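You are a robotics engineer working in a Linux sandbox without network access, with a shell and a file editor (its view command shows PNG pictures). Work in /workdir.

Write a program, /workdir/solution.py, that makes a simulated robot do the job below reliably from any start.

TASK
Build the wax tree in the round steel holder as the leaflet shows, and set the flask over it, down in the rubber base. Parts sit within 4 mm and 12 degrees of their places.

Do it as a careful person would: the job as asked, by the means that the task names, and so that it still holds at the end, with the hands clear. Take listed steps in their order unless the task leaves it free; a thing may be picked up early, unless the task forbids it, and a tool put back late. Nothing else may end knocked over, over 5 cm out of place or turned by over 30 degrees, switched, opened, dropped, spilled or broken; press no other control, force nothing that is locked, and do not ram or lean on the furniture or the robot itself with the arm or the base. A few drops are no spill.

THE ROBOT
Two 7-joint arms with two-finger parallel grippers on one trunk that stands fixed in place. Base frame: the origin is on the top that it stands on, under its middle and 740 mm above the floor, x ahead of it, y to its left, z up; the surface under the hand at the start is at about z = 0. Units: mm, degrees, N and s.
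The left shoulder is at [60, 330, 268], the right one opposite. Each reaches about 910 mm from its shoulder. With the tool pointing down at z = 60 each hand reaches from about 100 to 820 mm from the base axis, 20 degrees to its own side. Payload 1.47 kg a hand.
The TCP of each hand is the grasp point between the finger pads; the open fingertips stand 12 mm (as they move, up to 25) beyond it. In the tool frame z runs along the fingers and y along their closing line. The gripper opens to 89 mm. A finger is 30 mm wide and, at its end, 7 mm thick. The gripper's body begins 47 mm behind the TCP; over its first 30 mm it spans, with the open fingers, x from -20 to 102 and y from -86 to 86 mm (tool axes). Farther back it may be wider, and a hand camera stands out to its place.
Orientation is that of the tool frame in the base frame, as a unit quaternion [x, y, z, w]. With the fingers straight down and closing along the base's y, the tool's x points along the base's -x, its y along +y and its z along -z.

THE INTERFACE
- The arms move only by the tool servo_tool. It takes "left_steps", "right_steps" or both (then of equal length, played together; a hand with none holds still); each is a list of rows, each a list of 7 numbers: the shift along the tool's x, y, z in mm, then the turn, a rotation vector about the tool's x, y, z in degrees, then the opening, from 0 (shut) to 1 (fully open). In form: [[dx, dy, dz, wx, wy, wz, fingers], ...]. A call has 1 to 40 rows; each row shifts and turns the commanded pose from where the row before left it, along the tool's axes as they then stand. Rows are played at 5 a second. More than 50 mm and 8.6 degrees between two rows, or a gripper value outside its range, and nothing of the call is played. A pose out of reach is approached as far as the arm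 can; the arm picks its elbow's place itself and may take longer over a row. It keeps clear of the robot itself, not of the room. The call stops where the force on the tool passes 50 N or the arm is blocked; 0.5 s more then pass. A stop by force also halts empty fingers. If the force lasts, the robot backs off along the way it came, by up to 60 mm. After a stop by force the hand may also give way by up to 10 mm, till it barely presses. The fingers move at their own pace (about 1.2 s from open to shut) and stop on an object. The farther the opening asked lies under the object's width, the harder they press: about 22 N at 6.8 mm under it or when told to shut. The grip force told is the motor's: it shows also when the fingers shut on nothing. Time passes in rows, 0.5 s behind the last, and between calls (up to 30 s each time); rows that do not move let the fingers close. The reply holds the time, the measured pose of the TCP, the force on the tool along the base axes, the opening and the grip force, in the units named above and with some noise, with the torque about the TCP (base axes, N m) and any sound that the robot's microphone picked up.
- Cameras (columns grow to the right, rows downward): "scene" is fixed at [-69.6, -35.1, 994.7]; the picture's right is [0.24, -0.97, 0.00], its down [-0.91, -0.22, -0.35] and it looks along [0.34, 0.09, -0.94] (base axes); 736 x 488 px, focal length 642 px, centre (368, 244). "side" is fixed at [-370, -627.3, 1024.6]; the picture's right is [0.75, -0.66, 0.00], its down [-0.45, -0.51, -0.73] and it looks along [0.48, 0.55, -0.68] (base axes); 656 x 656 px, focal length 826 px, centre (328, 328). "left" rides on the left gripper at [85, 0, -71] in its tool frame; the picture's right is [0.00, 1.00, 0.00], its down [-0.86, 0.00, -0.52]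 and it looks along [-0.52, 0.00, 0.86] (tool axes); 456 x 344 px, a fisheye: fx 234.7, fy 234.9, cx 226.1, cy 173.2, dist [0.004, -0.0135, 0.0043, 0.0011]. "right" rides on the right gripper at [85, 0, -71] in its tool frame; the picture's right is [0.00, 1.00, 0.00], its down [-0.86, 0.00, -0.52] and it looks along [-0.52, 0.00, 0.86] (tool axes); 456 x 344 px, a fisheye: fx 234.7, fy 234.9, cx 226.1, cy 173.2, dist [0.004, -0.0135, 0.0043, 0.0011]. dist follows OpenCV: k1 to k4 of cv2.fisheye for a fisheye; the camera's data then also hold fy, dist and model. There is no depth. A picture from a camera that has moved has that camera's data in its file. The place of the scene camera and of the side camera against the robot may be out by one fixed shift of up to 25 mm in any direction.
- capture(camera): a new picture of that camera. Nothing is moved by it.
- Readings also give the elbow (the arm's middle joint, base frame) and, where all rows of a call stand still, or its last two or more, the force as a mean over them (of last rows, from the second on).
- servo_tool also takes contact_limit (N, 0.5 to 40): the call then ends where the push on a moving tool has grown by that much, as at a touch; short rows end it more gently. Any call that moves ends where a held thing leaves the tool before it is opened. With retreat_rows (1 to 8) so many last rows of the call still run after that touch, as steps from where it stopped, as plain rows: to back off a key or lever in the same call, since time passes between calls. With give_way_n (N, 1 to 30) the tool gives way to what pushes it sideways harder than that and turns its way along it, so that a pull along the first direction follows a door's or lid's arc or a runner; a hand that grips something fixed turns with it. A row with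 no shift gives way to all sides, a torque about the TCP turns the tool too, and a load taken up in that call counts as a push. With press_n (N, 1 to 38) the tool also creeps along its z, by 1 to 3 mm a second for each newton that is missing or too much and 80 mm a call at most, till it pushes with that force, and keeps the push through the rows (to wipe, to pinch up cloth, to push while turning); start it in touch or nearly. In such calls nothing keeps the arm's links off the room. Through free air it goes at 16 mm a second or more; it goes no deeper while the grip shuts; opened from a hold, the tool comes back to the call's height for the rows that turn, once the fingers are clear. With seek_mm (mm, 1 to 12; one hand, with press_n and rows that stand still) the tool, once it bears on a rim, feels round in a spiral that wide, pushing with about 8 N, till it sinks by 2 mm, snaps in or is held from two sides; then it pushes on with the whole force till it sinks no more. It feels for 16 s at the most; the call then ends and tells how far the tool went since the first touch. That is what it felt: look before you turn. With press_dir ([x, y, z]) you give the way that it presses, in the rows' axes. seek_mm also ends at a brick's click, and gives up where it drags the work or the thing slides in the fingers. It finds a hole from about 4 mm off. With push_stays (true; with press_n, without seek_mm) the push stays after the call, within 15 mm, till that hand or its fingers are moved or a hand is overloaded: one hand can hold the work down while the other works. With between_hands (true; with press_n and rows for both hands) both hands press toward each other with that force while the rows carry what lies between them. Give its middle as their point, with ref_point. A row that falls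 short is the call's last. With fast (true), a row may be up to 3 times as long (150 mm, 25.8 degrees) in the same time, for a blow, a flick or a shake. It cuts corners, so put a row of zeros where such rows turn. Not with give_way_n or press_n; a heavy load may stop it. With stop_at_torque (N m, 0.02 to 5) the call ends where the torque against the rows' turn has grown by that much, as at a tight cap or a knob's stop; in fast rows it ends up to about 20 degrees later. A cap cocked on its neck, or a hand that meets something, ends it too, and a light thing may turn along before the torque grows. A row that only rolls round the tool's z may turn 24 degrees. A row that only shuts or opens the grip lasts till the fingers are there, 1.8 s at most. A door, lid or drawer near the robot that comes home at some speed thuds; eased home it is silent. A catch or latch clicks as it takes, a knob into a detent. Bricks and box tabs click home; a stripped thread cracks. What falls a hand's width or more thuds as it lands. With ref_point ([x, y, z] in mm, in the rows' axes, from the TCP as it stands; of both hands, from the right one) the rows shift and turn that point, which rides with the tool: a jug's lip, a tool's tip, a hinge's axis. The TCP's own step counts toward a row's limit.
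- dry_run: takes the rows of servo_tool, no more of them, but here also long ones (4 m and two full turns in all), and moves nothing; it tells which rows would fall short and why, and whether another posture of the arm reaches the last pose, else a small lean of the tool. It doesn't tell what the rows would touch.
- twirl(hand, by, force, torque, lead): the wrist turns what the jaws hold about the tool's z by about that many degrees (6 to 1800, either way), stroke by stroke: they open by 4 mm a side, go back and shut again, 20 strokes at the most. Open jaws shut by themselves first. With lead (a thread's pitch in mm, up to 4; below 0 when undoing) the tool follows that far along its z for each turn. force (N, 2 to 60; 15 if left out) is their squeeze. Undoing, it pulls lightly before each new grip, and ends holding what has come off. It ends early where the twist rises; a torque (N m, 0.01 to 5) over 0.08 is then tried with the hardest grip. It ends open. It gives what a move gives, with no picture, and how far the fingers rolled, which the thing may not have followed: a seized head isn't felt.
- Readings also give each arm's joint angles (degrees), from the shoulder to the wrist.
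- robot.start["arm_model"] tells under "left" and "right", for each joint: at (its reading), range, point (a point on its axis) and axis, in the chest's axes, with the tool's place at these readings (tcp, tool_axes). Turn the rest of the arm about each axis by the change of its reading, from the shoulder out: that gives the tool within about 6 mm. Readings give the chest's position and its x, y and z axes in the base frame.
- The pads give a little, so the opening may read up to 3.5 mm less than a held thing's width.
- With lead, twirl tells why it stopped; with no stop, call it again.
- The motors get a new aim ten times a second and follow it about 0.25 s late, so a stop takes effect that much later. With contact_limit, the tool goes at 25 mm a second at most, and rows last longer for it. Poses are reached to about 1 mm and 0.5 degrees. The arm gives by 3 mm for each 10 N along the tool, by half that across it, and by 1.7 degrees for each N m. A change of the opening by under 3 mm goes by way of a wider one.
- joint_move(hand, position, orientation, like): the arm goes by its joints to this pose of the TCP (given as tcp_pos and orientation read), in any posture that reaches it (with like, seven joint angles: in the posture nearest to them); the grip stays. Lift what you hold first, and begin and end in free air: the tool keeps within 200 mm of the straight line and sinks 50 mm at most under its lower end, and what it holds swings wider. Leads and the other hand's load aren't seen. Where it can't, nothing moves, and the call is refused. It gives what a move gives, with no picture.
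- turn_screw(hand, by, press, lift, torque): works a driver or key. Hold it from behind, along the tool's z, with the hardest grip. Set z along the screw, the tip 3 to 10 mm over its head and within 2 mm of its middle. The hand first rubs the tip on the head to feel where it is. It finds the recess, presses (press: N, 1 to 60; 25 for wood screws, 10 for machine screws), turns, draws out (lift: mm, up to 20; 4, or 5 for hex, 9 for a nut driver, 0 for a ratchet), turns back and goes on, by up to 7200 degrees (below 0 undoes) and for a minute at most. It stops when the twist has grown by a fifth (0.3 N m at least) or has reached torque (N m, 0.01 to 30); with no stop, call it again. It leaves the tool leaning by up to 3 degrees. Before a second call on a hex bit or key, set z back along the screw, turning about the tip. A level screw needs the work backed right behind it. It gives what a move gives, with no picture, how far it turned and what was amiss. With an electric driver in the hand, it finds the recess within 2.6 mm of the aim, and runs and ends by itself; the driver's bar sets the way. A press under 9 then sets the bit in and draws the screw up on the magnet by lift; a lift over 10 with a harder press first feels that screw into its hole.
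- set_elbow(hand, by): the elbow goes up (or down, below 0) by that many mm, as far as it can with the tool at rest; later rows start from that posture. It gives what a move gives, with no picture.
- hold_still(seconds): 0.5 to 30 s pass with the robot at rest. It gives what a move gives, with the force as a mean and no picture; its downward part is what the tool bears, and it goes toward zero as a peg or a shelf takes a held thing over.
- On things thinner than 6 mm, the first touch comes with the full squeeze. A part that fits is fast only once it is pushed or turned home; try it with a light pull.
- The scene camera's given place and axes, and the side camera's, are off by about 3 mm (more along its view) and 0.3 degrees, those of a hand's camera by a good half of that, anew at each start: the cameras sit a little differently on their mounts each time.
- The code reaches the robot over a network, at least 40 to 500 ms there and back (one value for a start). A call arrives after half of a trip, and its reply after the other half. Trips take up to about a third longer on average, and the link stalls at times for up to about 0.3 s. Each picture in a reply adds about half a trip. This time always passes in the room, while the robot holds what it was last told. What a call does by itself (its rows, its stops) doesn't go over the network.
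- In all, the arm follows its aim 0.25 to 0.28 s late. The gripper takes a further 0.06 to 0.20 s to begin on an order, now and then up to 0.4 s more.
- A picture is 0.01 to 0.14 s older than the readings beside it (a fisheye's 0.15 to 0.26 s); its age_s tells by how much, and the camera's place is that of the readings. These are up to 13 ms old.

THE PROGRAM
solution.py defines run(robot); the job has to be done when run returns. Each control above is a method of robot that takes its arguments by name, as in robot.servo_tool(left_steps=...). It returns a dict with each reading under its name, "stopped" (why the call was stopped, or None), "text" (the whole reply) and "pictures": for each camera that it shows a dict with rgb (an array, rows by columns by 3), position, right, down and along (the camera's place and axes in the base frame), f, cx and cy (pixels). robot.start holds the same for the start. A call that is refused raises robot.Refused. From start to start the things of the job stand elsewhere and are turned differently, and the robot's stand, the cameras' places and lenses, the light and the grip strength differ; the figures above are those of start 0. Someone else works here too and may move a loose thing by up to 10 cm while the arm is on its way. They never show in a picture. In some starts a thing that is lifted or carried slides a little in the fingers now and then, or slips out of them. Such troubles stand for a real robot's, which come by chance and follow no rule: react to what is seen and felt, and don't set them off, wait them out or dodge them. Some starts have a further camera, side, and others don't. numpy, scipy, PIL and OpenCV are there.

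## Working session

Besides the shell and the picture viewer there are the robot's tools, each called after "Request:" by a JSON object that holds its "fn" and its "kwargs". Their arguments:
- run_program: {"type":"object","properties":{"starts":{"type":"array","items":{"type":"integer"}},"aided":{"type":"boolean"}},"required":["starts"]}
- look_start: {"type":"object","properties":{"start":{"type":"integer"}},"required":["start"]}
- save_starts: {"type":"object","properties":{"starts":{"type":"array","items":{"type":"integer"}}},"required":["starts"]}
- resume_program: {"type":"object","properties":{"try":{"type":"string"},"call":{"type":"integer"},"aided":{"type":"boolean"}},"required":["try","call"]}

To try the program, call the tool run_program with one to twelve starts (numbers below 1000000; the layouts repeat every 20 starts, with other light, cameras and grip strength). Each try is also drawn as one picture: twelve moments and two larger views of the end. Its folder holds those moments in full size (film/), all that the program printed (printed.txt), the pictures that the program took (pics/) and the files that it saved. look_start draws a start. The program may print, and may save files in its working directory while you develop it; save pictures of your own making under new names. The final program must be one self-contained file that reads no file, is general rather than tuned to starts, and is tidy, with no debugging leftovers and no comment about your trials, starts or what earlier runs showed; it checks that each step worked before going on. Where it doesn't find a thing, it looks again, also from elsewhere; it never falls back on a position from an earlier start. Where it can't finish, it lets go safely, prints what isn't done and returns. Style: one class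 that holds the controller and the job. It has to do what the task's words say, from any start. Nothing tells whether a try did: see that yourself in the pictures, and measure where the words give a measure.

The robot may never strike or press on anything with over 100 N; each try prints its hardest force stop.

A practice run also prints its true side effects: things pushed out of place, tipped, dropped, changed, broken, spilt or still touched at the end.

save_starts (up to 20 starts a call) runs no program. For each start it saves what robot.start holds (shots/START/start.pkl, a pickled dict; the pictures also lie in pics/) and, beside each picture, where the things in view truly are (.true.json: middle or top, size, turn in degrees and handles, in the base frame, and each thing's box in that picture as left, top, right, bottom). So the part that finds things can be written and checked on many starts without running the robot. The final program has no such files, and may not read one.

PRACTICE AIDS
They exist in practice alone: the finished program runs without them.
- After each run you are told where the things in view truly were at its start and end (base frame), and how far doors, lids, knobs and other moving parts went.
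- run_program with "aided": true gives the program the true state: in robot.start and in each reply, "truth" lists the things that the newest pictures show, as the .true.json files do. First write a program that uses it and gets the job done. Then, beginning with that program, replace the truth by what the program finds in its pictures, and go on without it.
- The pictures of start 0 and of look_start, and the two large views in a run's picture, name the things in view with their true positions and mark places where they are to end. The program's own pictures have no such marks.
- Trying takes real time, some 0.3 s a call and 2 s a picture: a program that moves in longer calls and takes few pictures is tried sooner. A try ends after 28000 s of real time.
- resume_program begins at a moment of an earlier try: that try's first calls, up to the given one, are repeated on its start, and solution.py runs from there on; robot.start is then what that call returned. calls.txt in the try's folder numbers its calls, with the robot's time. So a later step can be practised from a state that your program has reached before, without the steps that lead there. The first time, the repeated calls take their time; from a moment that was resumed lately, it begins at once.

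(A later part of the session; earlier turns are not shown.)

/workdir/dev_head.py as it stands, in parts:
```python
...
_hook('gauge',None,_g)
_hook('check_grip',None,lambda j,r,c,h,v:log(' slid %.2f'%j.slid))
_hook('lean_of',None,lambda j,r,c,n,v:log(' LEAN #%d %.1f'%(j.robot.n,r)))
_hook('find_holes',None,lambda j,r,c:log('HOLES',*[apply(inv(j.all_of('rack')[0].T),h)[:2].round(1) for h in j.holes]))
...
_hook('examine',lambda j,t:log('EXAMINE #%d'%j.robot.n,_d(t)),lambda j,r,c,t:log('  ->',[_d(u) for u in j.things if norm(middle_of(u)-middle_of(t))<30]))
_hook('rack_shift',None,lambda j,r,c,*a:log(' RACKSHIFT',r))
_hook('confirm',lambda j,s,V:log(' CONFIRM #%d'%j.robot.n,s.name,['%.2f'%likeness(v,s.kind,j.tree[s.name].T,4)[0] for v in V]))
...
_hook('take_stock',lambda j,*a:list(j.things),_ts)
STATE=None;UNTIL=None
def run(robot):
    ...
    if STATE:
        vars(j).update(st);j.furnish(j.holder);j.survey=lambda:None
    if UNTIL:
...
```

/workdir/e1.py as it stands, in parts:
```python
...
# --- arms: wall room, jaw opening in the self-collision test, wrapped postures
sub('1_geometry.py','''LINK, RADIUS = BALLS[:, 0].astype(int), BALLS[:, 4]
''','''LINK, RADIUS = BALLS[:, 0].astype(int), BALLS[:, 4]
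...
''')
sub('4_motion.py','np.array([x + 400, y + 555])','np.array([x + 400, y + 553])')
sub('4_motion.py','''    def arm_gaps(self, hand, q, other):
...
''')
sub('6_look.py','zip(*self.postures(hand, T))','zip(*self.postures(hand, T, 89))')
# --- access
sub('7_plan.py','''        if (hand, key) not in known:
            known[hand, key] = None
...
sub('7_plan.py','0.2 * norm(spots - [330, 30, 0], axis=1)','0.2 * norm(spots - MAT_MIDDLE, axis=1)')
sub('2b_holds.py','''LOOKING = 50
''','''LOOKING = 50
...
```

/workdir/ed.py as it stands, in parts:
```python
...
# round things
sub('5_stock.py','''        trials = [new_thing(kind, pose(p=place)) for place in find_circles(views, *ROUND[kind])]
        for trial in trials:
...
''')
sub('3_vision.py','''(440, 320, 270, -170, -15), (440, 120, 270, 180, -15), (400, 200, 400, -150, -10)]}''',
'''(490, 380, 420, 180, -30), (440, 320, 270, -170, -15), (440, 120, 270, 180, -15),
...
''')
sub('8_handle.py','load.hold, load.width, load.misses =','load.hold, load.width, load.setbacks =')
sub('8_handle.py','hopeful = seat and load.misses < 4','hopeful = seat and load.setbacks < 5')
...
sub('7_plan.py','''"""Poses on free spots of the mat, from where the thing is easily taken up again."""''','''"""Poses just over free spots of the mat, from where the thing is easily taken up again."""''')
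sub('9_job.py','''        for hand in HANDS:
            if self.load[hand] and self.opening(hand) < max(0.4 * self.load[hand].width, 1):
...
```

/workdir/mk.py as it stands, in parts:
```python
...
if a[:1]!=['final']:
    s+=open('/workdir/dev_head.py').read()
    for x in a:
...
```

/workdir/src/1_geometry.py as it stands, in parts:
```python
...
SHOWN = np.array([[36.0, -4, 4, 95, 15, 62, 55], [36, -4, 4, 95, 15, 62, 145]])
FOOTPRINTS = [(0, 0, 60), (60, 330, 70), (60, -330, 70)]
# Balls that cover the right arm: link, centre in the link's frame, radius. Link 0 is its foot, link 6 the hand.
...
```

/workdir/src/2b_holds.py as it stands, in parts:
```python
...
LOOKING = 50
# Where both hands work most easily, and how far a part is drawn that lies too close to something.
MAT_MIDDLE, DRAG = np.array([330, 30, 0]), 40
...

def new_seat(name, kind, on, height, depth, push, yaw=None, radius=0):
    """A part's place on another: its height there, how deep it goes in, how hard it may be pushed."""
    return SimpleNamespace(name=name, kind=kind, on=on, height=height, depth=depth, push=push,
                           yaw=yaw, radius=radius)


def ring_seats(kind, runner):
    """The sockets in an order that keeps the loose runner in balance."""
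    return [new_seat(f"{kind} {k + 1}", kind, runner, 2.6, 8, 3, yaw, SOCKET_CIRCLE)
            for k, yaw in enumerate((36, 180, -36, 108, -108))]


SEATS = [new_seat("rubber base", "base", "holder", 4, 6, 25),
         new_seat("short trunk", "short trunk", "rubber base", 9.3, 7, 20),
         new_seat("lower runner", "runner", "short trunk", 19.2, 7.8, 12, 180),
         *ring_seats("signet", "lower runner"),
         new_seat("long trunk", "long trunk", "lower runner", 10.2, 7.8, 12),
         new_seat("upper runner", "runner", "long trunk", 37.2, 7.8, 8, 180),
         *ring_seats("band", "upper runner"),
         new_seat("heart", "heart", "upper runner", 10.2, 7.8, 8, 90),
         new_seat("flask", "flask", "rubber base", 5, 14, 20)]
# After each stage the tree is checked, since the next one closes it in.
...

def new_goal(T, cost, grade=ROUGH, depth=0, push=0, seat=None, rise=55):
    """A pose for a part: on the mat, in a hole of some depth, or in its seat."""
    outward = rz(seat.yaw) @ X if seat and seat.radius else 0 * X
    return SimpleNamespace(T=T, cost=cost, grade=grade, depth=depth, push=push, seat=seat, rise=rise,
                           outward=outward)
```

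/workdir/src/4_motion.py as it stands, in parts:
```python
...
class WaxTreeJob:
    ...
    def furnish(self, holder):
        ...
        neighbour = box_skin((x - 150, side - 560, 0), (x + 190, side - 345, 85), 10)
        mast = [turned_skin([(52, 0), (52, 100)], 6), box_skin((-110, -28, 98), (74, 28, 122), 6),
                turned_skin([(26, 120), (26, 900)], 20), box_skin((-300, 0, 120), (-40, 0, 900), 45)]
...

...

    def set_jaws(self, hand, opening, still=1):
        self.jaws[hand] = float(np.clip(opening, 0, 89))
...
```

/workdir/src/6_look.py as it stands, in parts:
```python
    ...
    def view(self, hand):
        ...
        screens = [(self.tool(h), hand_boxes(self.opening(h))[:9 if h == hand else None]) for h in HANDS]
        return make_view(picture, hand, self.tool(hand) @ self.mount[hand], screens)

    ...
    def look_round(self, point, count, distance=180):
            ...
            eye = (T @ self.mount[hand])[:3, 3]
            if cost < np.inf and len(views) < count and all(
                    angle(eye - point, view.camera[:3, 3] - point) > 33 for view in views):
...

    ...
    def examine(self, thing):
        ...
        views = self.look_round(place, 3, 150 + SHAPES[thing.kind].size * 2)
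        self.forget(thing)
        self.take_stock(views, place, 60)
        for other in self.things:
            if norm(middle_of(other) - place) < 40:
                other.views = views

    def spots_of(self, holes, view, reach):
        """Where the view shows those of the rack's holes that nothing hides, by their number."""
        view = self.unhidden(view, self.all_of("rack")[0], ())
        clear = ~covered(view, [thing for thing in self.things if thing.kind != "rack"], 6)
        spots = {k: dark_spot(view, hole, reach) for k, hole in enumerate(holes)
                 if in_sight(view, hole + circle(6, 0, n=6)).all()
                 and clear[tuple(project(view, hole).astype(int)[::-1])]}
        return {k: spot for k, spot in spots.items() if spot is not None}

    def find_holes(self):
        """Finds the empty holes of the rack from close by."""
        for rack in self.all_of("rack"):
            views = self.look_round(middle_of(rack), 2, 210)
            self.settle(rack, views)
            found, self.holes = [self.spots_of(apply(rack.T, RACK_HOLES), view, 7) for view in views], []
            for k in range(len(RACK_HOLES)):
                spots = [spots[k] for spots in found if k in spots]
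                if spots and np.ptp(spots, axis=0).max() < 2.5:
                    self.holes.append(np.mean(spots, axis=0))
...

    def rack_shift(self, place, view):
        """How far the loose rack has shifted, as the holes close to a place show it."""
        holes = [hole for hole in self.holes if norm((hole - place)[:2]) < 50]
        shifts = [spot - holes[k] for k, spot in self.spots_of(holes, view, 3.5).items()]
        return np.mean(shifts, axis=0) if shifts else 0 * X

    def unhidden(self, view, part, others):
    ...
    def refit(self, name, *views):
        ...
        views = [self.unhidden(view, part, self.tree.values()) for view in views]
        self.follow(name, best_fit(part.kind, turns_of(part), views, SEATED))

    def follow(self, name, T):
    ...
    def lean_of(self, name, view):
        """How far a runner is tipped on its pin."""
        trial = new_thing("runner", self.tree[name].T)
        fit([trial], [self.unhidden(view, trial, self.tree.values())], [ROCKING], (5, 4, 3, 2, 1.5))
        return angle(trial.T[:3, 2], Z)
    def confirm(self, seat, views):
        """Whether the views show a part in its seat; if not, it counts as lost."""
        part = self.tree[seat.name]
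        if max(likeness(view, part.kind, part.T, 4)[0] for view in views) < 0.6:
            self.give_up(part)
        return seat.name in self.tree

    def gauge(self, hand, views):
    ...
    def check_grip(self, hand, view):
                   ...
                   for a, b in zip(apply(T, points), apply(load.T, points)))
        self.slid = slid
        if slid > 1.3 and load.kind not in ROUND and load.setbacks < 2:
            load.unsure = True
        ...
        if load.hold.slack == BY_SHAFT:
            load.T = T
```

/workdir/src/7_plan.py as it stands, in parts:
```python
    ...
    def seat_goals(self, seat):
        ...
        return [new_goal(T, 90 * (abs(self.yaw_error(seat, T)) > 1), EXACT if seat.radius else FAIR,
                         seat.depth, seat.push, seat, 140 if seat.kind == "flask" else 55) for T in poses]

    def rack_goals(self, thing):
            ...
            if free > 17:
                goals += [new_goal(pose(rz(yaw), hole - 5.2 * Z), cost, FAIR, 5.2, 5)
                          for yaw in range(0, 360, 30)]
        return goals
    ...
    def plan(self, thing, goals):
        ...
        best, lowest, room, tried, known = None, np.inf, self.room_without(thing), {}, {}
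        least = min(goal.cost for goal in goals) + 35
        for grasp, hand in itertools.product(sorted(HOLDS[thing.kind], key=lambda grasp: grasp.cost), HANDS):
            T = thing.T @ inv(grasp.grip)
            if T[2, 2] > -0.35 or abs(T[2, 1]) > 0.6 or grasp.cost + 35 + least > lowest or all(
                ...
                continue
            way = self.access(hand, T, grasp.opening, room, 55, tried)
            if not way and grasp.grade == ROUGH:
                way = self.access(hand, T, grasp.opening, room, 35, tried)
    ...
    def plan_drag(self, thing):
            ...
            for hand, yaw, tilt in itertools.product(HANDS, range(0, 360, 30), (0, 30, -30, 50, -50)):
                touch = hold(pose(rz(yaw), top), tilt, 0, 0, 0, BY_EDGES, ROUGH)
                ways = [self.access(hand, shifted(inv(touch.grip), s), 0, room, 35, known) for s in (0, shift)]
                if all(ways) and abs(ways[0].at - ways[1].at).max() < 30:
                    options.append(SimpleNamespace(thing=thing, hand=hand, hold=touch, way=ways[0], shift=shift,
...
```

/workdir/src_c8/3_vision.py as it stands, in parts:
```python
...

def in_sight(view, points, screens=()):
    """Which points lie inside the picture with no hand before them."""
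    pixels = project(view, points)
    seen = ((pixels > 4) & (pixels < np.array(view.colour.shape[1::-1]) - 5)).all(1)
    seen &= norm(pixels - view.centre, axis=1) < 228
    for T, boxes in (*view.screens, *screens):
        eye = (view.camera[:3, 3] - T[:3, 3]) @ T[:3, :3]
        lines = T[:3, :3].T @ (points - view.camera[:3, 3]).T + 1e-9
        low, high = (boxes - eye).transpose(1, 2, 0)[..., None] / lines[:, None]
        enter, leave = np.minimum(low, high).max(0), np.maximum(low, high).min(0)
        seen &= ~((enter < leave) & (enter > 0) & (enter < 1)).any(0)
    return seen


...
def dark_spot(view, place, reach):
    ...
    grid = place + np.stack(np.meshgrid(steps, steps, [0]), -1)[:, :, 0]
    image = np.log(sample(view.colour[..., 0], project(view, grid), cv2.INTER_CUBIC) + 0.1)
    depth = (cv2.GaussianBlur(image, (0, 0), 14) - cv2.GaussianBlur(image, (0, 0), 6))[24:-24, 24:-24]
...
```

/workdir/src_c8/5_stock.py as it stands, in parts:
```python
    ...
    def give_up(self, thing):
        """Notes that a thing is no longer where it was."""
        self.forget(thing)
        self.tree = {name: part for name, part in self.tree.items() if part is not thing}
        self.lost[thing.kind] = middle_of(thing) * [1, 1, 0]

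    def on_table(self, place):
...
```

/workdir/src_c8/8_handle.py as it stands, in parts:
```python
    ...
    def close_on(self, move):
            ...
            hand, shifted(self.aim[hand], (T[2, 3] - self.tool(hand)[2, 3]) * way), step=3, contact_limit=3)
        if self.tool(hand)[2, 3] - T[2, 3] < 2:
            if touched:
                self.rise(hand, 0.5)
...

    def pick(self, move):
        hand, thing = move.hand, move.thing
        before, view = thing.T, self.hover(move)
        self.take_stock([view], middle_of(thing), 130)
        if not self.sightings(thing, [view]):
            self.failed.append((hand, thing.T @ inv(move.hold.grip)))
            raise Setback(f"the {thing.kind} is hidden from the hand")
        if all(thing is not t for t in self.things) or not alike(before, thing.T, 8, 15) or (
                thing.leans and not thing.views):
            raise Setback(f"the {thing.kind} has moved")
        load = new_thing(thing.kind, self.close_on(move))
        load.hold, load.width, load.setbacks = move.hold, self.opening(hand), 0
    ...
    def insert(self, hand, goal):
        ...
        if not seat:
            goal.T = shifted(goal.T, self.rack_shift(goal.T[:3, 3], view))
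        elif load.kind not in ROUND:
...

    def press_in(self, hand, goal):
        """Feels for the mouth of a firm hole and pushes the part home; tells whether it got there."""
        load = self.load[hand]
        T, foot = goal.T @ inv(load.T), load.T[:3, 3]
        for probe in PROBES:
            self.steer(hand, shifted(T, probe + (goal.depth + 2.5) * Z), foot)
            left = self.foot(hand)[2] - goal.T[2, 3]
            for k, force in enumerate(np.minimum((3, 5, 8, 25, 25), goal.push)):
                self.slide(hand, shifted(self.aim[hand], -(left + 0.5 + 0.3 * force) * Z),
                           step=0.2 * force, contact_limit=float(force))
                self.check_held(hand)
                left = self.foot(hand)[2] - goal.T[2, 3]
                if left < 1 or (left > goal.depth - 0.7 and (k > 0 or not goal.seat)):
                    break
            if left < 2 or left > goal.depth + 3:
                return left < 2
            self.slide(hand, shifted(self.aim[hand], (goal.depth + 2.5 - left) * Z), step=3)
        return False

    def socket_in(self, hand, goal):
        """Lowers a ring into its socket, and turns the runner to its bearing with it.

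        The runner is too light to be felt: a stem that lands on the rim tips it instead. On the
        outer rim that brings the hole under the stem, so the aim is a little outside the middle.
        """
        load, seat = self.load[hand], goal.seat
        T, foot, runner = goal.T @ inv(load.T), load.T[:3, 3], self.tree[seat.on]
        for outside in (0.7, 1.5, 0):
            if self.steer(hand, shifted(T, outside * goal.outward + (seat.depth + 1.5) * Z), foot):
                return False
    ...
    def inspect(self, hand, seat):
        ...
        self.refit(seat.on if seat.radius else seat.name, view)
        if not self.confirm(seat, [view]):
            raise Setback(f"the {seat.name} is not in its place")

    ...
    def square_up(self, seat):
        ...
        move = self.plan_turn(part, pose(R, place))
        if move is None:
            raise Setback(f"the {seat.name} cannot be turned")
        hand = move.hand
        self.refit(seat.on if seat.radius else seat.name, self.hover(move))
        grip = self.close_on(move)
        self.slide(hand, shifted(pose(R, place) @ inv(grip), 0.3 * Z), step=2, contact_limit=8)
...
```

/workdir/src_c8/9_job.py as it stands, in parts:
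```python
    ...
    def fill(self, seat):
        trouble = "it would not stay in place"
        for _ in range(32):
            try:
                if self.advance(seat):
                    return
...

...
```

```bash
cd /workdir && cat > e2.py <<'E'
from sub import sub
# --- seats
sub('2b_holds.py','''def new_seat(name, kind, on, height, depth, push, yaw=None, radius=0):
    """A part's place on another: its height there, how deep it goes in, how hard it may be pushed."""
    return SimpleNamespace(name=name, kind=kind, on=on, height=height, depth=depth, push=push,
                           yaw=yaw, radius=radius)
''','''def new_seat(name, kind, on, height, depth, yaw=None, radius=0):
    """A part's place on another: its height there, how deep it goes in, its turn, its distance from the axis."""
    return SimpleNamespace(name=name, kind=kind, on=on, height=height, depth=depth, yaw=yaw, radius=radius)
''')
sub('2b_holds.py','2.6, 8, 3, yaw,','2.6, 8, yaw,')
sub('2b_holds.py','4, 6, 25)','4, 6)')
sub('2b_holds.py','9.3, 7, 20)','9.3, 7)')
sub('2b_holds.py','19.2, 7.8, 12, 180)','19.2, 7.8, 180)')
sub('2b_holds.py','10.2, 7.8, 12)','10.2, 7.8)')
sub('2b_holds.py','37.2, 7.8, 8, 180)','37.2, 7.8, 180)')
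sub('2b_holds.py','10.2, 7.8, 8, 90)','10.2, 7.8, 90)')
sub('2b_holds.py','5, 14, 20)]','5, 14)]')
sub('2b_holds.py','depth=0, push=0, seat=None','depth=0, seat=None')
sub('2b_holds.py','''depth=depth, push=push, seat=seat, rise=rise,
                           outward=outward)''','''depth=depth, seat=seat, rise=rise, outward=outward)''')
sub('7_plan.py','seat.depth, seat.push, seat,','seat.depth, seat,')
sub('7_plan.py','''FAIR, 5.2, 5)
                          for yaw in range(0, 360, 30)]''','''FAIR, 5.2) for yaw in range(0, 360, 30)]''')
# --- stock
sub('5_stock.py','''        """Notes that a thing is no longer where it was."""
        self.forget(thing)
        self.tree = {name: part for name, part in self.tree.items() if part is not thing}
        self.lost[thing.kind] = middle_of(thing) * [1, 1, 0]
''','''        """Notes that a thing is no longer where it was, nor is what it carried."""
        self.forget(thing)
        self.tree = {name: part for name, part in self.tree.items() if part is not thing}
        self.lost[thing.kind] = middle_of(thing) * [1, 1, 0]
        for seat in SEATS:
            if seat.name in self.tree and seat.on not in self.tree:
                self.give_up(self.tree[seat.name])
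''')
sub('3_vision.py','cv2.INTER_CUBIC) + 0.1)','cv2.INTER_CUBIC).clip(0) + 0.1)')
# --- look
sub('6_look.py','''        self.forget(thing)
        self.take_stock(views, place, 60)
        for other in self.things:
''','''        if self.sightings(thing, views):
            self.forget(thing)
            self.lost[thing.kind] = place * [1, 1, 0]
        self.take_stock(views, place, 60)
        for other in self.things:
''')
sub('6_look.py','''        """Where the view shows those of the rack's holes that nothing hides, by their number."""''',
'''        """For each of the rack's holes that nothing hides, by its number: where the view shows it, or None."""''')
sub('6_look.py','''        spots = {k: dark_spot(view, hole, reach) for k, hole in enumerate(holes)
                 if in_sight(view, hole + circle(6, 0, n=6)).all()
                 and clear[tuple(project(view, hole).astype(int)[::-1])]}
        return {k: spot for k, spot in spots.items() if spot is not None}
''','''        return {k: dark_spot(view, hole, reach) for k, hole in enumerate(holes)
                if in_sight(view, hole + circle(6, 0, n=6)).all()
                and clear[tuple(project(view, hole).astype(int)[::-1])]}
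''')
sub('6_look.py','''        for rack in self.all_of("rack"):
            views = self.look_round(middle_of(rack), 2, 210)
            self.settle(rack, views)
            found, self.holes''','''        for rack in self.all_of("rack"):
            views, rack.fixed = self.look_round(middle_of(rack), 2, 210), False
            self.take_stock(views, middle_of(rack), 20)
        for rack in self.all_of("rack"):
            found, self.holes''')
sub('6_look.py','''for spots in found if k in spots]
                if spots and''','''for spots in found if spots.get(k) is not None]
                if spots and''')
sub('6_look.py','''    def rack_shift(self, place, view):
        """How far the loose rack has shifted, as the holes close to a place show it."""
        holes = [hole for hole in self.holes if norm((hole - place)[:2]) < 50]
        shifts = [spot - holes[k] for k, spot in self.spots_of(holes, view, 3.5).items()]
        return np.mean(shifts, axis=0) if shifts else 0 * X
''','''    def follow_rack(self, place, view):
        """Follows the loose rack by its holes near a place, and tells how far it has shifted there."""
        holes = [hole for hole in self.holes if norm((hole - place)[:2]) < 85]
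        spots = self.spots_of(holes, view, 6)
        found = [(spot - holes[k], (20 + norm(holes[k] - place)) ** -2) for k, spot in spots.items() if spot is not None]
        if len(found) < len(spots) / 2 - 0.5:
            self.holes, self.all_of("rack")[0].fixed = [], False
            raise Setback("the rack has moved")
        shift = sum((by * weight for by, weight in found), 0 * X) / (sum(weight for _, weight in found) + 1e-9)
        self.holes = [hole + shift for hole in self.holes]
        for rack in self.all_of("rack"):
            rack.T = shifted(rack.T, shift)
        return shift
''')
sub('6_look.py','''        self.follow(name, best_fit(part.kind, turns_of(part), views, SEATED))
''','''        T = best_fit(part.kind, turns_of(part), views, SEATED)
        if part.kind == "base":
            T = shifted(T, 0.6 * (self.holder - T[:3, 3]) * [1, 1, 0])
        self.follow(name, T)
''')
sub('6_look.py','''        """How far a runner is tipped on its pin."""
        trial = new_thing("runner", self.tree[name].T)
''','''        """How far a part of the tree is tipped."""
        trial = new_thing(self.tree[name].kind, self.tree[name].T)
''')
sub('6_look.py','''        self.slid = slid
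''','')
sub('6_look.py','''        load.T = T''','''        load.T = T''')
# --- handling
sub('8_handle.py','''        if self.tool(hand)[2, 3] - T[2, 3] < 2:
''','''        if self.tool(hand)[2, 3] - T[2, 3] < (2 if touched else 3):
''')
sub('8_handle.py','''    def pick(self, move):
        hand, thing = move.hand, move.thing
        before, view = thing.T, self.hover(move)
        self.take_stock([view], middle_of(thing), 130)
        if not self.sightings(thing, [view]):
            self.failed.append((hand, thing.T @ inv(move.hold.grip)))
            raise Setback(f"the {thing.kind} is hidden from the hand")
        if all(thing is not t for t in self.things) or not alike(before, thing.T, 8, 15) or (
                thing.leans and not thing.views):
            raise Setback(f"the {thing.kind} has moved")
        load =''','''    def sight(self, move):
        """Brings the empty hand over a loose thing and makes sure that it still lies there."""
        thing = move.thing
        before, view = thing.T, self.hover(move)
        self.take_stock([view], middle_of(thing), 130)
        if not self.sightings(thing, [view]):
            self.failed.append((move.hand, thing.T @ inv(move.hold.grip)))
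            raise Setback(f"the {thing.kind} is hidden from the hand")
        if all(thing is not t for t in self.things) or not alike(before, thing.T, 8, 15) or (
                thing.leans and not thing.views):
            raise Setback(f"the {thing.kind} has moved")

    def drag(self, move):
        """Draws a lying part into the open with the tips of the shut fingers."""
        hand, thing = move.hand, move.thing
        self.sight(move)
        T = thing.T @ inv(move.hold.grip)
        self.check_reach(hand, T)
        self.set_jaws(hand, 0)
        if not self.steer(hand, shifted(T, 10 * Z), move.hold.contact):
            self.slide(hand, shifted(T, -6 * Z), step=1.5, contact_limit=1.5)
            self.press(hand, 2, move.shift)
        self.withdraw(hand, move.hold)
        self.give_up(thing)

    def pick(self, move):
        hand, thing = move.hand, move.thing
        self.sight(move)
        load =''')
sub('8_handle.py','self.rack_shift(goal.T[:3, 3], view)','self.follow_rack(goal.T[:3, 3], view)')
s=open('src/8_handle.py').read()
a=s.index('    def press_in(');b=s.index('    def socket_in(')
s=s[:a]+'''    def press_in(self, hand, goal):
        """Feels for the mouth of a hole and pushes the part home; tells whether it got there.

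        A part that sticks on the way in is worked down. So is one that lands on a rim which cannot give way.
        """
        load = self.load[hand]
        T, foot = goal.T @ inv(load.T), load.T[:3, 3]
        firm = goal.seat and self.tree[goal.seat.on].kind in ROUND

        def left():
            self.check_held(hand)
            return self.foot(hand)[2] - goal.T[2, 3]

        for probe in PROBES:
            self.steer(hand, shifted(T, probe + (goal.depth + 2.5) * Z), foot)
            for force in (3, 5):
                if left() > 1 and (force == 3 or goal.seat or left() < goal.depth - 0.7):
                    self.slide(hand, shifted(self.aim[hand], -(left() + 0.5 + 0.3 * force) * Z),
                               step=0.2 * force, contact_limit=force)
            if goal.seat and 1 < left() < goal.depth + (3 if firm else -0.7):
                self.press(hand, 9, 0 * X, seek_mm=3)
            if left() < (6 if load.kind == "flask" else 2):
                return left() > -3.5 and norm((self.foot(hand) - goal.T[:3, 3])[:2]) < 7
            if left() > goal.depth + 3:
                return False
            self.slide(hand, shifted(self.aim[hand], (goal.depth + 2.5 - left()) * Z), step=3)
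        return False

'''+s[b:]
open('src/8_handle.py','w').write(s)
sub('8_handle.py','''        if not self.confirm(seat, [view]):
            raise''','''        part = self.tree[seat.name]
        if part.kind not in (*ROUND, *RINGS) and (agreement([view], part) < 0.22 or self.lean_of(seat.name, view) > 13):
            self.give_up(part)
        if seat.name not in self.tree or not self.confirm(seat, [view]):
            raise''')
sub('4_motion.py','''    def set_jaws(''','''    def press(self, hand, force, shift, **options):
        """Keeps a push straight down while the hand shifts or feels round."""
        start = self.aim[hand]
        rows = self.rows(hand, start, shifted(start, shift), 3)
        self.readings = self.robot.servo_tool(**{hand + "_steps": rows + [[0] * 6 + rows[-1][6:]] * 4}, **options,
                                              press_n=force, press_dir=(-start[2, :3]).tolist())
        self.aim[hand] = self.tool(hand)

    def set_jaws(''')
sub('7_plan.py','''                touch = hold(pose(rz(yaw), top), tilt, 0, 0, 0, BY_EDGES, ROUGH)
                ways = [self.access(hand, shifted(inv(touch.grip), s), 0, room, 35, known) for s in (0, shift)]
''','''                touch = hold(inv(thing.T) @ pose(rz(yaw), top), tilt, 0, 0, 0, BY_EDGES, ROUGH)
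                T = thing.T @ inv(touch.grip)
                ways = [self.access(hand, shifted(T, by), 0, room, 35, known) for by in (0, shift)]
''')
# --- job
sub('9_job.py','''        if move is None:
            self.examine(parts[self.random.integers(len(parts))])
            raise Setback(f"there is no way to grip the {parts[0].kind}")
        self.pick(move)
''','''        if move:
            return self.pick(move)
        part, failed, self.failed = parts[self.random.integers(len(parts))], self.failed, []
        move = part.views and not failed and part.T[2, 2] < 0.7 and self.plan_drag(part)
        if move:
            return self.drag(move)
        self.examine(part)
        raise Setback(f"there is no way to grip the {part.kind}")
''')
sub('9_job.py','''        for _ in range(32):
            try:
                if self.advance(seat):
                    return
''','''        for _ in range(40):
            first = next((s for s in SEATS[:SEATS.index(seat)] if s.name not in self.tree), seat)
            try:
                if self.advance(first):
                    return
''')
E
python e2.py && python - <<'E'
s=open('/workdir/dev_head.py').read()
s=s.replace("_hook('check_grip',None,lambda j,r,c,h,v:log(' slid %.2f'%j.slid))\n","")
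s=s.replace("_hook('rack_shift'","_hook('follow_rack'")
s=s.replace("STATE=None;","""_hook('drag',lambda j,m:log('DRAG #%d'%j.robot.n,m.hand,_d(m.thing),m.shift,'tilt %.0f'%angle((m.thing.T@inv(m.hold.grip))[:3,2],-Z)))
_hook('press',None,lambda j,r,c,h,*a:log(' SEEK #%d'%j.robot.n,(j.foot(h)-j._goal.T[:3,3]).round(1) if j.load[h] else '',[l[:150] for l in j.readings['text'].split('\\n') if not l.startswith(('left_','right_','chest','time'))][:2]))
STATE=None;""")
s=s.replace("vars(j).update(st);","vars(j).update(st);[vars(t).setdefault('hold',None) for t in j.things];")
open('/workdir/dev_head.py','w').write(s)
s=open('/workdir/job.py').read()
s=s.replace("vars(j).update(st);","vars(j).update(st);[vars(t).setdefault('hold',None) for t in j.things];")
open('/workdir/job.py','w').write(s)
E
cat > t56.py <<'E'
exec(open('/workdir/job.py').read())
j=job('runs/023_start5/state0579.pkl');V=[cap('023_start5',n) for n in (584,)]
th=min(j.things,key=lambda t:norm(middle_of(t)[:2]-[75,21]))
print([ (norm(v.camera[:3,3]-middle_of(th)),v.camera[:3,3]) for v in V],len(j.sightings(th,V)))
j.forget(th);print(list(j.patches(V[0],'olive',middle_of(th),60)),project(V[0],middle_of(th)))
j.take_stock(V,middle_of(th),60);print([middle_of(t) for t in j.loose('signet')])
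E
OMP_NUM_THREADS=1 python t56.py; python lg.py 023_start5 . 579 600; python t31.py 023_start5 584 602 620
```

```text
[(np.float64(204.50232891516353), array([ 65.96,   6.78, 208.  ]))] 1
[(np.float64(197.34032414942163), array([219.21, 133.28]))] [225.86 126.54]
[]
 #579 capture right
 REFIT #579 lower runner [-0.2 0.3] yaw 180.0 -> -179.7 agree 0.78
 CONFIRM #579 signet 4 ['0.93']
== signet5
EXAMINE #579 signet[75.2 21.4 4.2] y-174 t85 s0.88
 #580 991s joint r [ 424.9 -176.6 440.3] F [0.6 0.9 0.2] w 50.6 [ 2 -12 1 100 33 100 -15]
 #581 995s joint r [ 99. 57.5 119.3] F [ 0.5 -0.8 -0.1] w 50.6 [ 7 16 76 130 -9 61 -147]
 #582 996s servo r [100.1 57.2 120.1] F [-0.7 -0.1 -0.3] w 88.7 L
 #584 capture right
 -> []
SETBACK #584 signet 5 there is no way to grip the signet
SEARCH #585 ['signet']
 #586 1003s joint r [210.4 -43.6 145.7] F [0.7 0.1 0. ] w 88.7 [ 45 -27 23 157 1 45 -111]
 #588 capture right
 #589 1008s joint r [233.3 -22.3 146.3] F [0.6 0.3 0.7] w 88.7 [ 38 -10 24 139 0 59 -24]
 #591 capture right
 #592 1011s joint r [ 425. -176.6 440.2] F [ 0.4 -0.5 0.5] w 88.7 [ 2 -12 1 100 33 100 -15]
 #593 1013s joint l [246.1 -59.1 145.2] F [ 0.3 -0.2 -0.2] w 50.0 [ 40 6 24 123 0 61 15]
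 #594 1015s servo l [246.2 -59. 145.7] F [ 0. -0.4 -0.4] w 88.8 L
 #596 capture left
 +new #596 signet[74.6 20.4 4.2] y175 t85 s0.93
EXAMINE #596 signet[74.6 20.4 4.2] y175 t85 s0.93
 #597 1033s joint l [ 331.7 -152.3 286.6] F [-0.4 0.1 0.1] w 88.8 [ 25 -9 35 133 -53 15 45]
 #598 1035s joint l [146.5 -90.8 231.8] F [1. 0.9 0.1] w 88.8 [ 11 -24 44 143 -106 -33 75]
 #599 1037s joint l [339.1 160.2 174.3] F [0.2 0.5 0.1] w 88.8 [ -40 -59 72 139 -146 -42 104]
 #600 1038s joint l [ 92.1 61.9 118.2] F [0.1 0.3 0. ] w 88.8 [ 0 -26 56 153 -129 -45 85]
```

View /workdir/v/l.png

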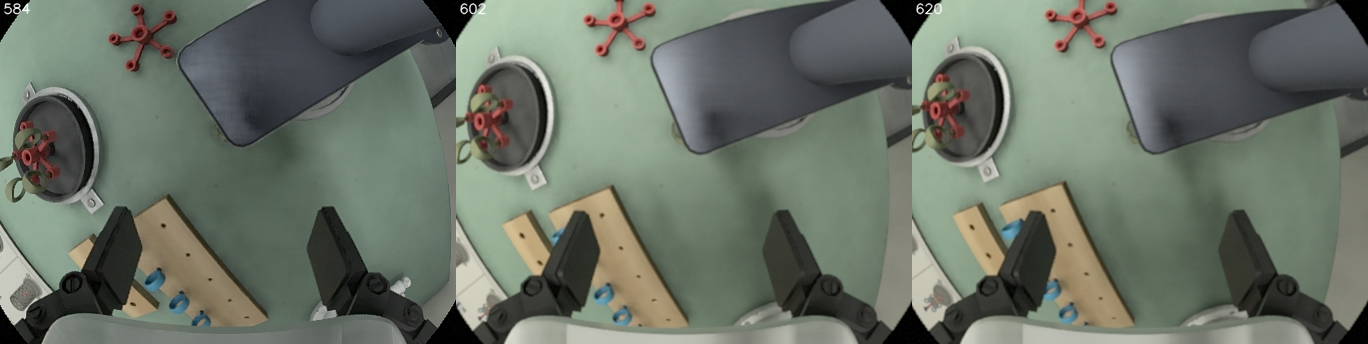

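```bash
cd /workdir && cat > e3.py <<'E'
from sub import sub
sub('1_geometry.py','''FOOTPRINTS = [''','''# The feet of the camera mast and of the arms, and the mast's overhanging plate.
MAST_PLATE = np.array([[(-110, -28, 98), (74, 28, 122)]])
FOOTPRINTS = [''')
sub('4_motion.py','box_skin((-110, -28, 98), (74, 28, 122), 6)','box_skin(*MAST_PLATE[0], 6)')
sub('3_vision.py','''def in_sight(view, points, screens=()):
    """Which points lie inside the picture with no hand before them."""
    pixels = project(view, points)
    seen = ((pixels > 4) & (pixels < np.array(view.colour.shape[1::-1]) - 5)).all(1)
    seen &= norm(pixels - view.centre, axis=1) < 228
    for T, boxes in (*view.screens, *screens):
        eye = (view.camera[:3, 3] - T[:3, 3]) @ T[:3, :3]
        lines = T[:3, :3].T @ (points - view.camera[:3, 3]).T + 1e-9
        low, high = (boxes - eye).transpose(1, 2, 0)[..., None] / lines[:, None]
        enter, leave = np.minimum(low, high).max(0), np.maximum(low, high).min(0)
        seen &= ~((enter < leave) & (enter > 0) & (enter < 1)).any(0)
    return seen
''','''def hidden(eye, points, T, boxes):
    """Which points lie behind boxes that stand at T."""
    lines = T[:3, :3].T @ (points - eye).T + 1e-9
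    low, high = (boxes - (eye - T[:3, 3]) @ T[:3, :3]).transpose(1, 2, 0)[..., None] / lines[:, None]
    enter, leave = np.minimum(low, high).max(0), np.maximum(low, high).min(0)
    return ((enter < leave) & (enter > 0) & (enter < 1)).any(0)


def in_sight(view, points, screens=()):
    """Which points lie inside the picture with nothing of the robot before them."""
    pixels = project(view, points)
    seen = ((pixels > 4) & (pixels < np.array(view.colour.shape[1::-1]) - 5)).all(1)
    seen &= norm(pixels - view.centre, axis=1) < 228
    for screen in (*view.screens, *screens):
        seen &= ~hidden(view.camera[:3, 3], points, *screen)
    return seen
''')
sub('6_look.py','''self.tool(hand) @ self.mount[hand], screens)''','''self.tool(hand) @ self.mount[hand], [*screens, (pose(), MAST_PLATE)])''')
sub('6_look.py','''            if cost < np.inf and len(views) < count and all(''','''            clear = not hidden(eye, point + circle(20, 0, n=6), pose(), MAST_PLATE).any()
            if cost < np.inf and len(views) < count and clear and all(''')
E
python e3.py && python mk.py runs/023_start12/state0166.pkl 3
```

```text
2096 lines
```

Request:
{"fn": "resume_program", "kwargs": {"try": "023_start12", "call": 166, "aided": true}}

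```text
start 12: the program ran to its end; ended at 496 s after 97 calls; force stops 0; side effects: none; picture: runs/026_start12/film.png
truly, at the start (base frame, mm): rubber sprue base middle [438.0, -201.0, 10.0], turned -84.0 degrees; short wax trunk middle [472.0, 149.0, 14.0], turned 174.0 degrees; wax runner middle [264.0, -112.0, 9.0], turned 174.0 degrees; green signet pattern middle [432.0, 319.0, 4.0], turned 81.0 degrees; green signet pattern middle [371.0, 89.0, 11.0], turned 138.0 degrees; green signet pattern middle [465.0, 193.0, 4.0], turned 73.0 degrees; green signet pattern middle [120.0, 16.0, 4.0], turned 174.0 degrees; green signet pattern middle [416.0, -110.0, 4.0], turned -130.0 degrees; long wax trunk middle [446.0, 7.0, 23.0], turned 140.0 degrees; wax runner middle [135.0, -187.0, 9.0], turned -57.0 degrees; blue band pattern middle [302.0, 254.0, 25.0], turned -37.0 degrees; blue band pattern middle [278.0, 222.0, 25.0], turned -37.0 degrees; blue band pattern middle [254.0, 190.0, 25.0], turned -37.0 degrees; blue band pattern middle [230.0, 158.0, 25.0], turned -37.0 degrees; blue band pattern middle [206.0, 126.0, 25.0], turned -37.0 degrees; purple heart pattern middle [363.0, 321.0, 18.0], turned -107.0 degrees
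truly, at the end (base frame, mm): rubber sprue base middle [336.0, 29.0, 14.0], turned -80.0 degrees; short wax trunk middle [336.0, 30.0, 26.0], turned -65.0 degrees; wax runner middle [338.0, 32.0, 41.0], turned 127.0 degrees; green signet pattern middle [432.0, 319.0, 4.0], turned 81.0 degrees; green signet pattern middle [200.0, -23.0, 4.0], turned 149.0 degrees; green signet pattern middle [465.0, 193.0, 4.0], turned 73.0 degrees; green signet pattern middle [120.0, 16.0, 4.0], turned 174.0 degrees; green signet pattern middle [416.0, -110.0, 4.0], turned -130.0 degrees; long wax trunk middle [446.0, 7.0, 23.0], turned 140.0 degrees; wax runner middle [135.0, -187.0, 9.0], turned -57.0 degrees; blue band pattern middle [302.0, 254.0, 25.0], turned -37.0 degrees; blue band pattern middle [278.0, 222.0, 25.0], turned -37.0 degrees; blue band pattern middle [254.0, 190.0, 25.0], turned -37.0 degrees; blue band pattern middle [230.0, 158.0, 25.0], turned -37.0 degrees; blue band pattern middle [206.0, 126.0, 25.0], turned -37.0 degrees; purple heart pattern middle [363.0, 321.0, 18.0], turned -107.0 degrees
```

```bash
cd /workdir && python lg.py 026_start12 . 166 270 | grep -v capture | cut -c1-230
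```

```text
== shorttrunk
EXAMINE #166 short trunk[429.3 171.3 6. ] y21 t90 s0.98
 #167 311s joint l [422.3 173.8 106.1] F [-0.3 1.2 -0.5] w 89.1 [ 19 3 4 133 1 53 6]
 #170 315s joint l [431.4 178. 106.9] F [-0.4 0. 0.3] w 89.1 [ 20 0 7 139 -14 44 -70] !DEV like [ 63 -1 -37 139 -15 44 -69]
 #173 321s joint l [427.5 164.7 106.2] F [ 0.2 -0.3 0.2] w 89.1 [ 15 -2 6 142 15 40 82]
 +new #175 short trunk[430. 198.7 5.9] y26 t90 s0.98
 -> ['short trunk[430. 198.7 5.9] y26 t90 s0.98']
SETBACK #175 short trunk there is no way to grip the short trunk
DRAG #176 left short trunk[430. 198.7 5.9] y26 t90 s0.98 [ 6.9 -39.4 0. ] tilt 0
 #177 346s servo l [427.5 164.6 106.2] F [-1.2 0.1 0.6] w 49.8 L
 #178 348s joint l [430.1 198.7 71.4] F [-0.1 -0.2 0. ] w 49.8 [ 14 2 5 144 -1 34 110]
 #182 352s servo l [430.1 198.7 71.3] F [-0.6 0. -0.4] w 0.0 L
 #183 354s servo l [429.7 198.6 45.6] F [0.4 0.8 0.1] w 0.0 L4
 #184 356s servo l [429.9 199.4 35.9] F [-0.6 0. 1.2] w 0.0 L1.5 TOUCH
 #185 361s servo l [437.2 160.2 36.2] F [0.4 0.5 2.3] w 0.0 L
 SEEK #185 ["left joints allow a turn about the tool's z of: [330.0, -60.0]"]
 #186 362s servo l [437.2 160.2 36.2] F [ 0.5 -0.5 2.9] w 0.0 L
 #187 364s servo l [437.3 160.2 90.7] F [ 0.4 -0.4 -0.3] w 0.0 L
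 #188 366s servo l [437.5 160.3 90.5] F [-0.1 0. 0.9] w 50.1 L
SEARCH #188 ['short trunk']
 #189 369s joint l [417.3 213.8 145.4] F [ 0.1 0. -0.4] w 50.1 [ 14 -17 2 151 10 37 139]
 #190 370s servo l [417.7 212.7 145.7] F [-0.6 0.5 0.7] w 88.9 L
 #193 375s joint l [444.4 211.7 145.6] F [0. 0.9 0. ] w 88.9 [ 13 -2 0 133 10 55 48]
 #196 379s joint l [442.5 184.8 146.3] F [ 0.2 -0.2 0.6] w 88.9 [ 18 1 5 128 -5 60 -23] !DEV like [ -3 1 26 128 -6 60 -22]
 +new #198 short trunk[435.4 179.1 6. ] y26 t90 s0.97
PICK #198 right short trunk[435.4 179.1 6. ] y26 t90 s0.97 tilt 55 cost 65 hold 40 seat
 #199 385s joint l [423.7 176.6 440.4] F [ 0.2 -0.2 -0.7] w 88.9 [ 1 -12 1 100 32 100 -15]
 #200 387s joint r [498.5 -29.2 183.9] F [0.4 0.2 0.1] w 50.5 [ -7 23 34 102 20 67 -53]
 #201 389s joint r [441. 168.8 128.2] F [ 0.2 0. -0.2] w 50.5 [-13 59 65 104 7 34 -90]
 #202 390s joint r [440. 168.8 83.2] F [ 0.2 -0.6 0.2] w 50.5 [-11 63 62 104 6 31 -93]
 #206 394s servo r [440.6 168.8 83.3] F [-0.6 -0.4 0. ] w 17.1 L
 #207 396s servo r [440.9 168.5 47.7] F [-0.6 -0.2 1.2] w 17.1 L4
 #208 398s servo r [441.6 168.4 29.1] F [-0.1 -0.5 -0.5] w 17.1 L3
 #209 400s servo r [441.5 168.4 29.1] F [ 0.1 0.8 -0.2] w 11.6 L
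 #210 402s servo r [440.4 168.7 84.2] F [ 0.6 -0.1 -0.6] w 11.6 L
 got w 11.6 (11.9) short trunk[435.3 179.1 6. ] y27 t90 s0.98
 #211 404s joint r [439.6 169.1 129.6] F [0.7 0. 0.2] w 11.6 [-13 59 66 105 6 34 -89]
 #212 406s joint r [496.8 -29.8 181.4] F [-0.6 0.1 -0.4] w 11.6 [ -6 23 33 102 20 67 -52]
 #213 408s joint r [ 424.5 -177.3 440.3] F [-0.3 0.3 0. ] w 11.6 [ 0 -12 2 100 33 100 -15]
 #214 410s joint r [454.8 64.4 455.6] F [-0.4 0.9 0.3] w 11.6 [33 -4 7 95 15 62 55]
 #218 416s joint r [454.7 63.8 456.2] F [ 0.2 -0.3 -0.4] w 11.6 [ 32 -4 8 95 16 62 144]
 GAUGE #221 4 short trunk agree 0.59 dfoot [-0.1 -0.2 -0.6] drot [0.3 0.3 0.2]
 #222 420s joint r [462.4 50.8 217.6] F [-0.4 -0.3 0.5] w 11.6 [ 6 2 37 129 5 22 158]
 #223 422s joint r [326. 9.5 93.3] F [ 0.4 -0.1 -0.3] w 11.6 [-33 9 81 163 0 -18 165]
 INSERT #223 short trunk right yaw 150 lean 35
 GAUGE #225 1 short trunk agree 0.45 dfoot [-0.6 0.3 0.4] drot [-0.5 -3.2 0.3]
 REFIT #225 rubber base [-0.2 2. ] yaw -2.9 -> -6.4 agree 0.47
 #227 427s servo r [326. 11.9 49.1] F [-0.2 0.4 -1. ] w 11.6 L4
 #228 429s servo r [326.8 12.1 44.1] F [-0.6 -0.3 0.9] w 11.6 L3 TOUCH
 #229 431s servo r [326. 11.1 42.7] F [ 0.2 0.7 -0.1] w 11.6 L5 TOUCH
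 #230 438s servo r [323.9 8.6 38.1] F [0.8 0.9 1.5] w 11.6 L stopped in row 5 (right hand): it sank and bears again, or is held from two sides
 SEEK #230 [-1. -2.8 0.3] ["right joints allow a turn about the tool's z of: [110.0, -360.0]", 'the right tool went since the first touch: [-1.8, -2.7, 0.1]']
 LETGO foot [336. 28.2 13.6] off [-1. -2.8 0.3]
 #231 440s servo r [323.9 8.4 38.3] F [ 0.7 -0.7 0.6] w 17.5 L
 #232 442s servo r [323.9 8.1 92.4] F [0. 0.1 0. ] w 17.5 L
 #233 444s servo r [323.9 8.4 92.5] F [-0.4 -1. -0.3] w 49.4 L
 REFIT #235 short trunk [-0.6 -1.8] yaw 148.8 -> 148.9 agree 0.43
 LEAN #235 0.5
 CONFIRM #235 short trunk ['0.92']
== lowerrunner
PICK #235 left runner[ 264.3 -113.4 6.4] y12 t0 s0.93 tilt 0 cost 33 hold 0 seat
 #236 447s servo l [424.5 176.7 439.8] F [ 0.4 -0.4 0.5] w 49.6 L
 #237 450s joint r [496.9 -89.2 200.1] F [-0.6 0.6 0.2] w 49.4 [-22 -1 47 127 18 43 78]
 #238 453s joint r [ 424.3 -176.7 484.9] F [ 1.2 -0.6 -0.1] w 49.4 [ -9 -10 9 90 35 107 -12]
 #239 454s joint r [ 424.7 -176.8 440.1] F [ 0.3 -0.2 0.4] w 49.4 [ 0 -12 2 100 33 100 -15]
 #240 456s joint l [415.8 21.3 253.6] F [ 0.9 0. -0.2] w 49.6 [ 17 2 17 111 16 71 -59] !DEV like [ 34 1 0 112 17 71 -59]
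 #241 458s joint l [ 264.6 -113.7 89.5] F [ 0.1 -1.1 0.6] w 49.6 [ 63 15 2 123 -1 43 -103]
 #245 462s servo l [ 264.5 -113.6 89.3] F [-0.2 -0.2 0.6] w 19.9 L
 #246 464s servo l [ 263.9 -116.1 53. ] F [ 0.6 -0.2 0.1] w 19.9 L4
 #247 465s servo l [ 263.8 -114.5 53.6] F [-0.9 0.1 0.1] w 19.9 L
 #248 467s servo l [ 262.7 -114. 34.4] F [0.3 0.3 1. ] w 19.9 L3
 #249 469s servo l [ 262.8 -113.9 34.6] F [ 0. 0.1 -0.5] w 13.9 L
 #250 471s servo l [ 264.2 -114.2 90. ] F [-0.3 -0.5 0.4] w 13.9 L
 got w 13.9 (14.5) runner[ 264. -114.6 6.4] y12 t0 s0.98
 #251 474s joint l [335.4 29.8 122.2] F [ 0.5 -0.6 0.9] w 13.9 [ 8 -3 40 139 3 44 -171]
 INSERT #251 lower runner left yaw -36 lean 0
 GAUGE #253 1 runner agree 0.48 dfoot [ 0.5 -0.1 0. ] drot [0. 1. 5.5]
 REFIT #253 short trunk [-2. 1.] yaw 148.9 -> 148.6 agree 0.67
 #255 479s servo l [333. 29.4 76.5] F [ 0. -0.2 -0.1] w 13.9 L4
 #256 480s servo l [334. 30.6 77.8] F [ 0.1 -0.4 0.1] w 13.9 L
 #257 484s servo l [334.1 31.2 66.5] F [-0.3 0.6 1. ] w 13.9 L3 TOUCH
 LETGO foot [335. 30.5 32.3] off [ 0.6 0.3 -0.2]
 #258 486s servo l [333.3 31.7 66.6] F [-0.1 -0.5 1. ] w 19.9 L
 #259 488s servo l [333.6 30.1 122.7] F [1.1 0.1 0. ] w 19.9 L
 #260 490s servo l [333.6 30. 122.6] F [-0.4 1. -0.3] w 50.1 L
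 REFIT #262 lower runner [ 1.1 -0.4] yaw -36.2 -> -35.3 agree 0.57
 LEAN #262 0.5
 CONFIRM #262 lower runner ['0.93']
 #263 496s joint l [424.3 176.5 440.3] F [ 0.1 0.8 -0.5] w 50.1 [ 1 -12 1 100 33 100 -15]
END 496s #263 cpu 41
```

```bash
cd /workdir && cat > e4.py <<'E'
from sub import sub
sub('6_look.py','self.take_stock(views, middle_of(rack), 20)','self.take_stock(views, middle_of(rack), 130)')
sub('7_plan.py','''        least = min(goal.cost for goal in goals) + 35
''','''        least = min(goal.cost for goal in goals) + 35
        rise = OVER_TREE if thing.kind == "flask" and norm(thing.T[:2, 3] - self.holder[:2]) < 50 else 55
''')
sub('7_plan.py','''            way = self.access(hand, T, grasp.opening, room, 55, tried)
''','''            way = self.access(hand, T, grasp.opening, room, rise, tried)
''')
sub('7_plan.py','140 if seat.kind == "flask" else 55','OVER_TREE if seat.kind == "flask" else 55')
sub('2b_holds.py','''# Where both hands''','''# How far the flask is lifted to clear the tree.
OVER_TREE = 140
# Where both hands''')
sub('9_job.py','''        for seat in seats:
            if self.confirm(seat, views) and seat.yaw is not None:
                part = self.tree[seat.name]
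                T = best_fit(part.kind, [part.T], views, ROCKING)
                part.T = pose(rz(heading(T[:, 0])), part.T[:3, 3])
''','''        for seat in [seat for seat in seats if self.confirm(seat, views)]:
            part = self.tree[seat.name]
            if seat.kind == "flask":
                T = best_fit("flask", [part.T, shifted(part.T, 12 * Z)], views, FREE)
                if T[2, 3] > part.T[2, 3] + 3 or angle(T[:3, 2], Z) > 3:
                    part.T, part.fixed = T, False
                    del self.tree[seat.name]
            else:
                T = best_fit(part.kind, [part.T], views, ROCKING)
                part.T = pose(rz(heading(T[:, 0])), part.T[:3, 3])
''')
E
python e4.py && python mk.py
```

```text
2102 lines
```

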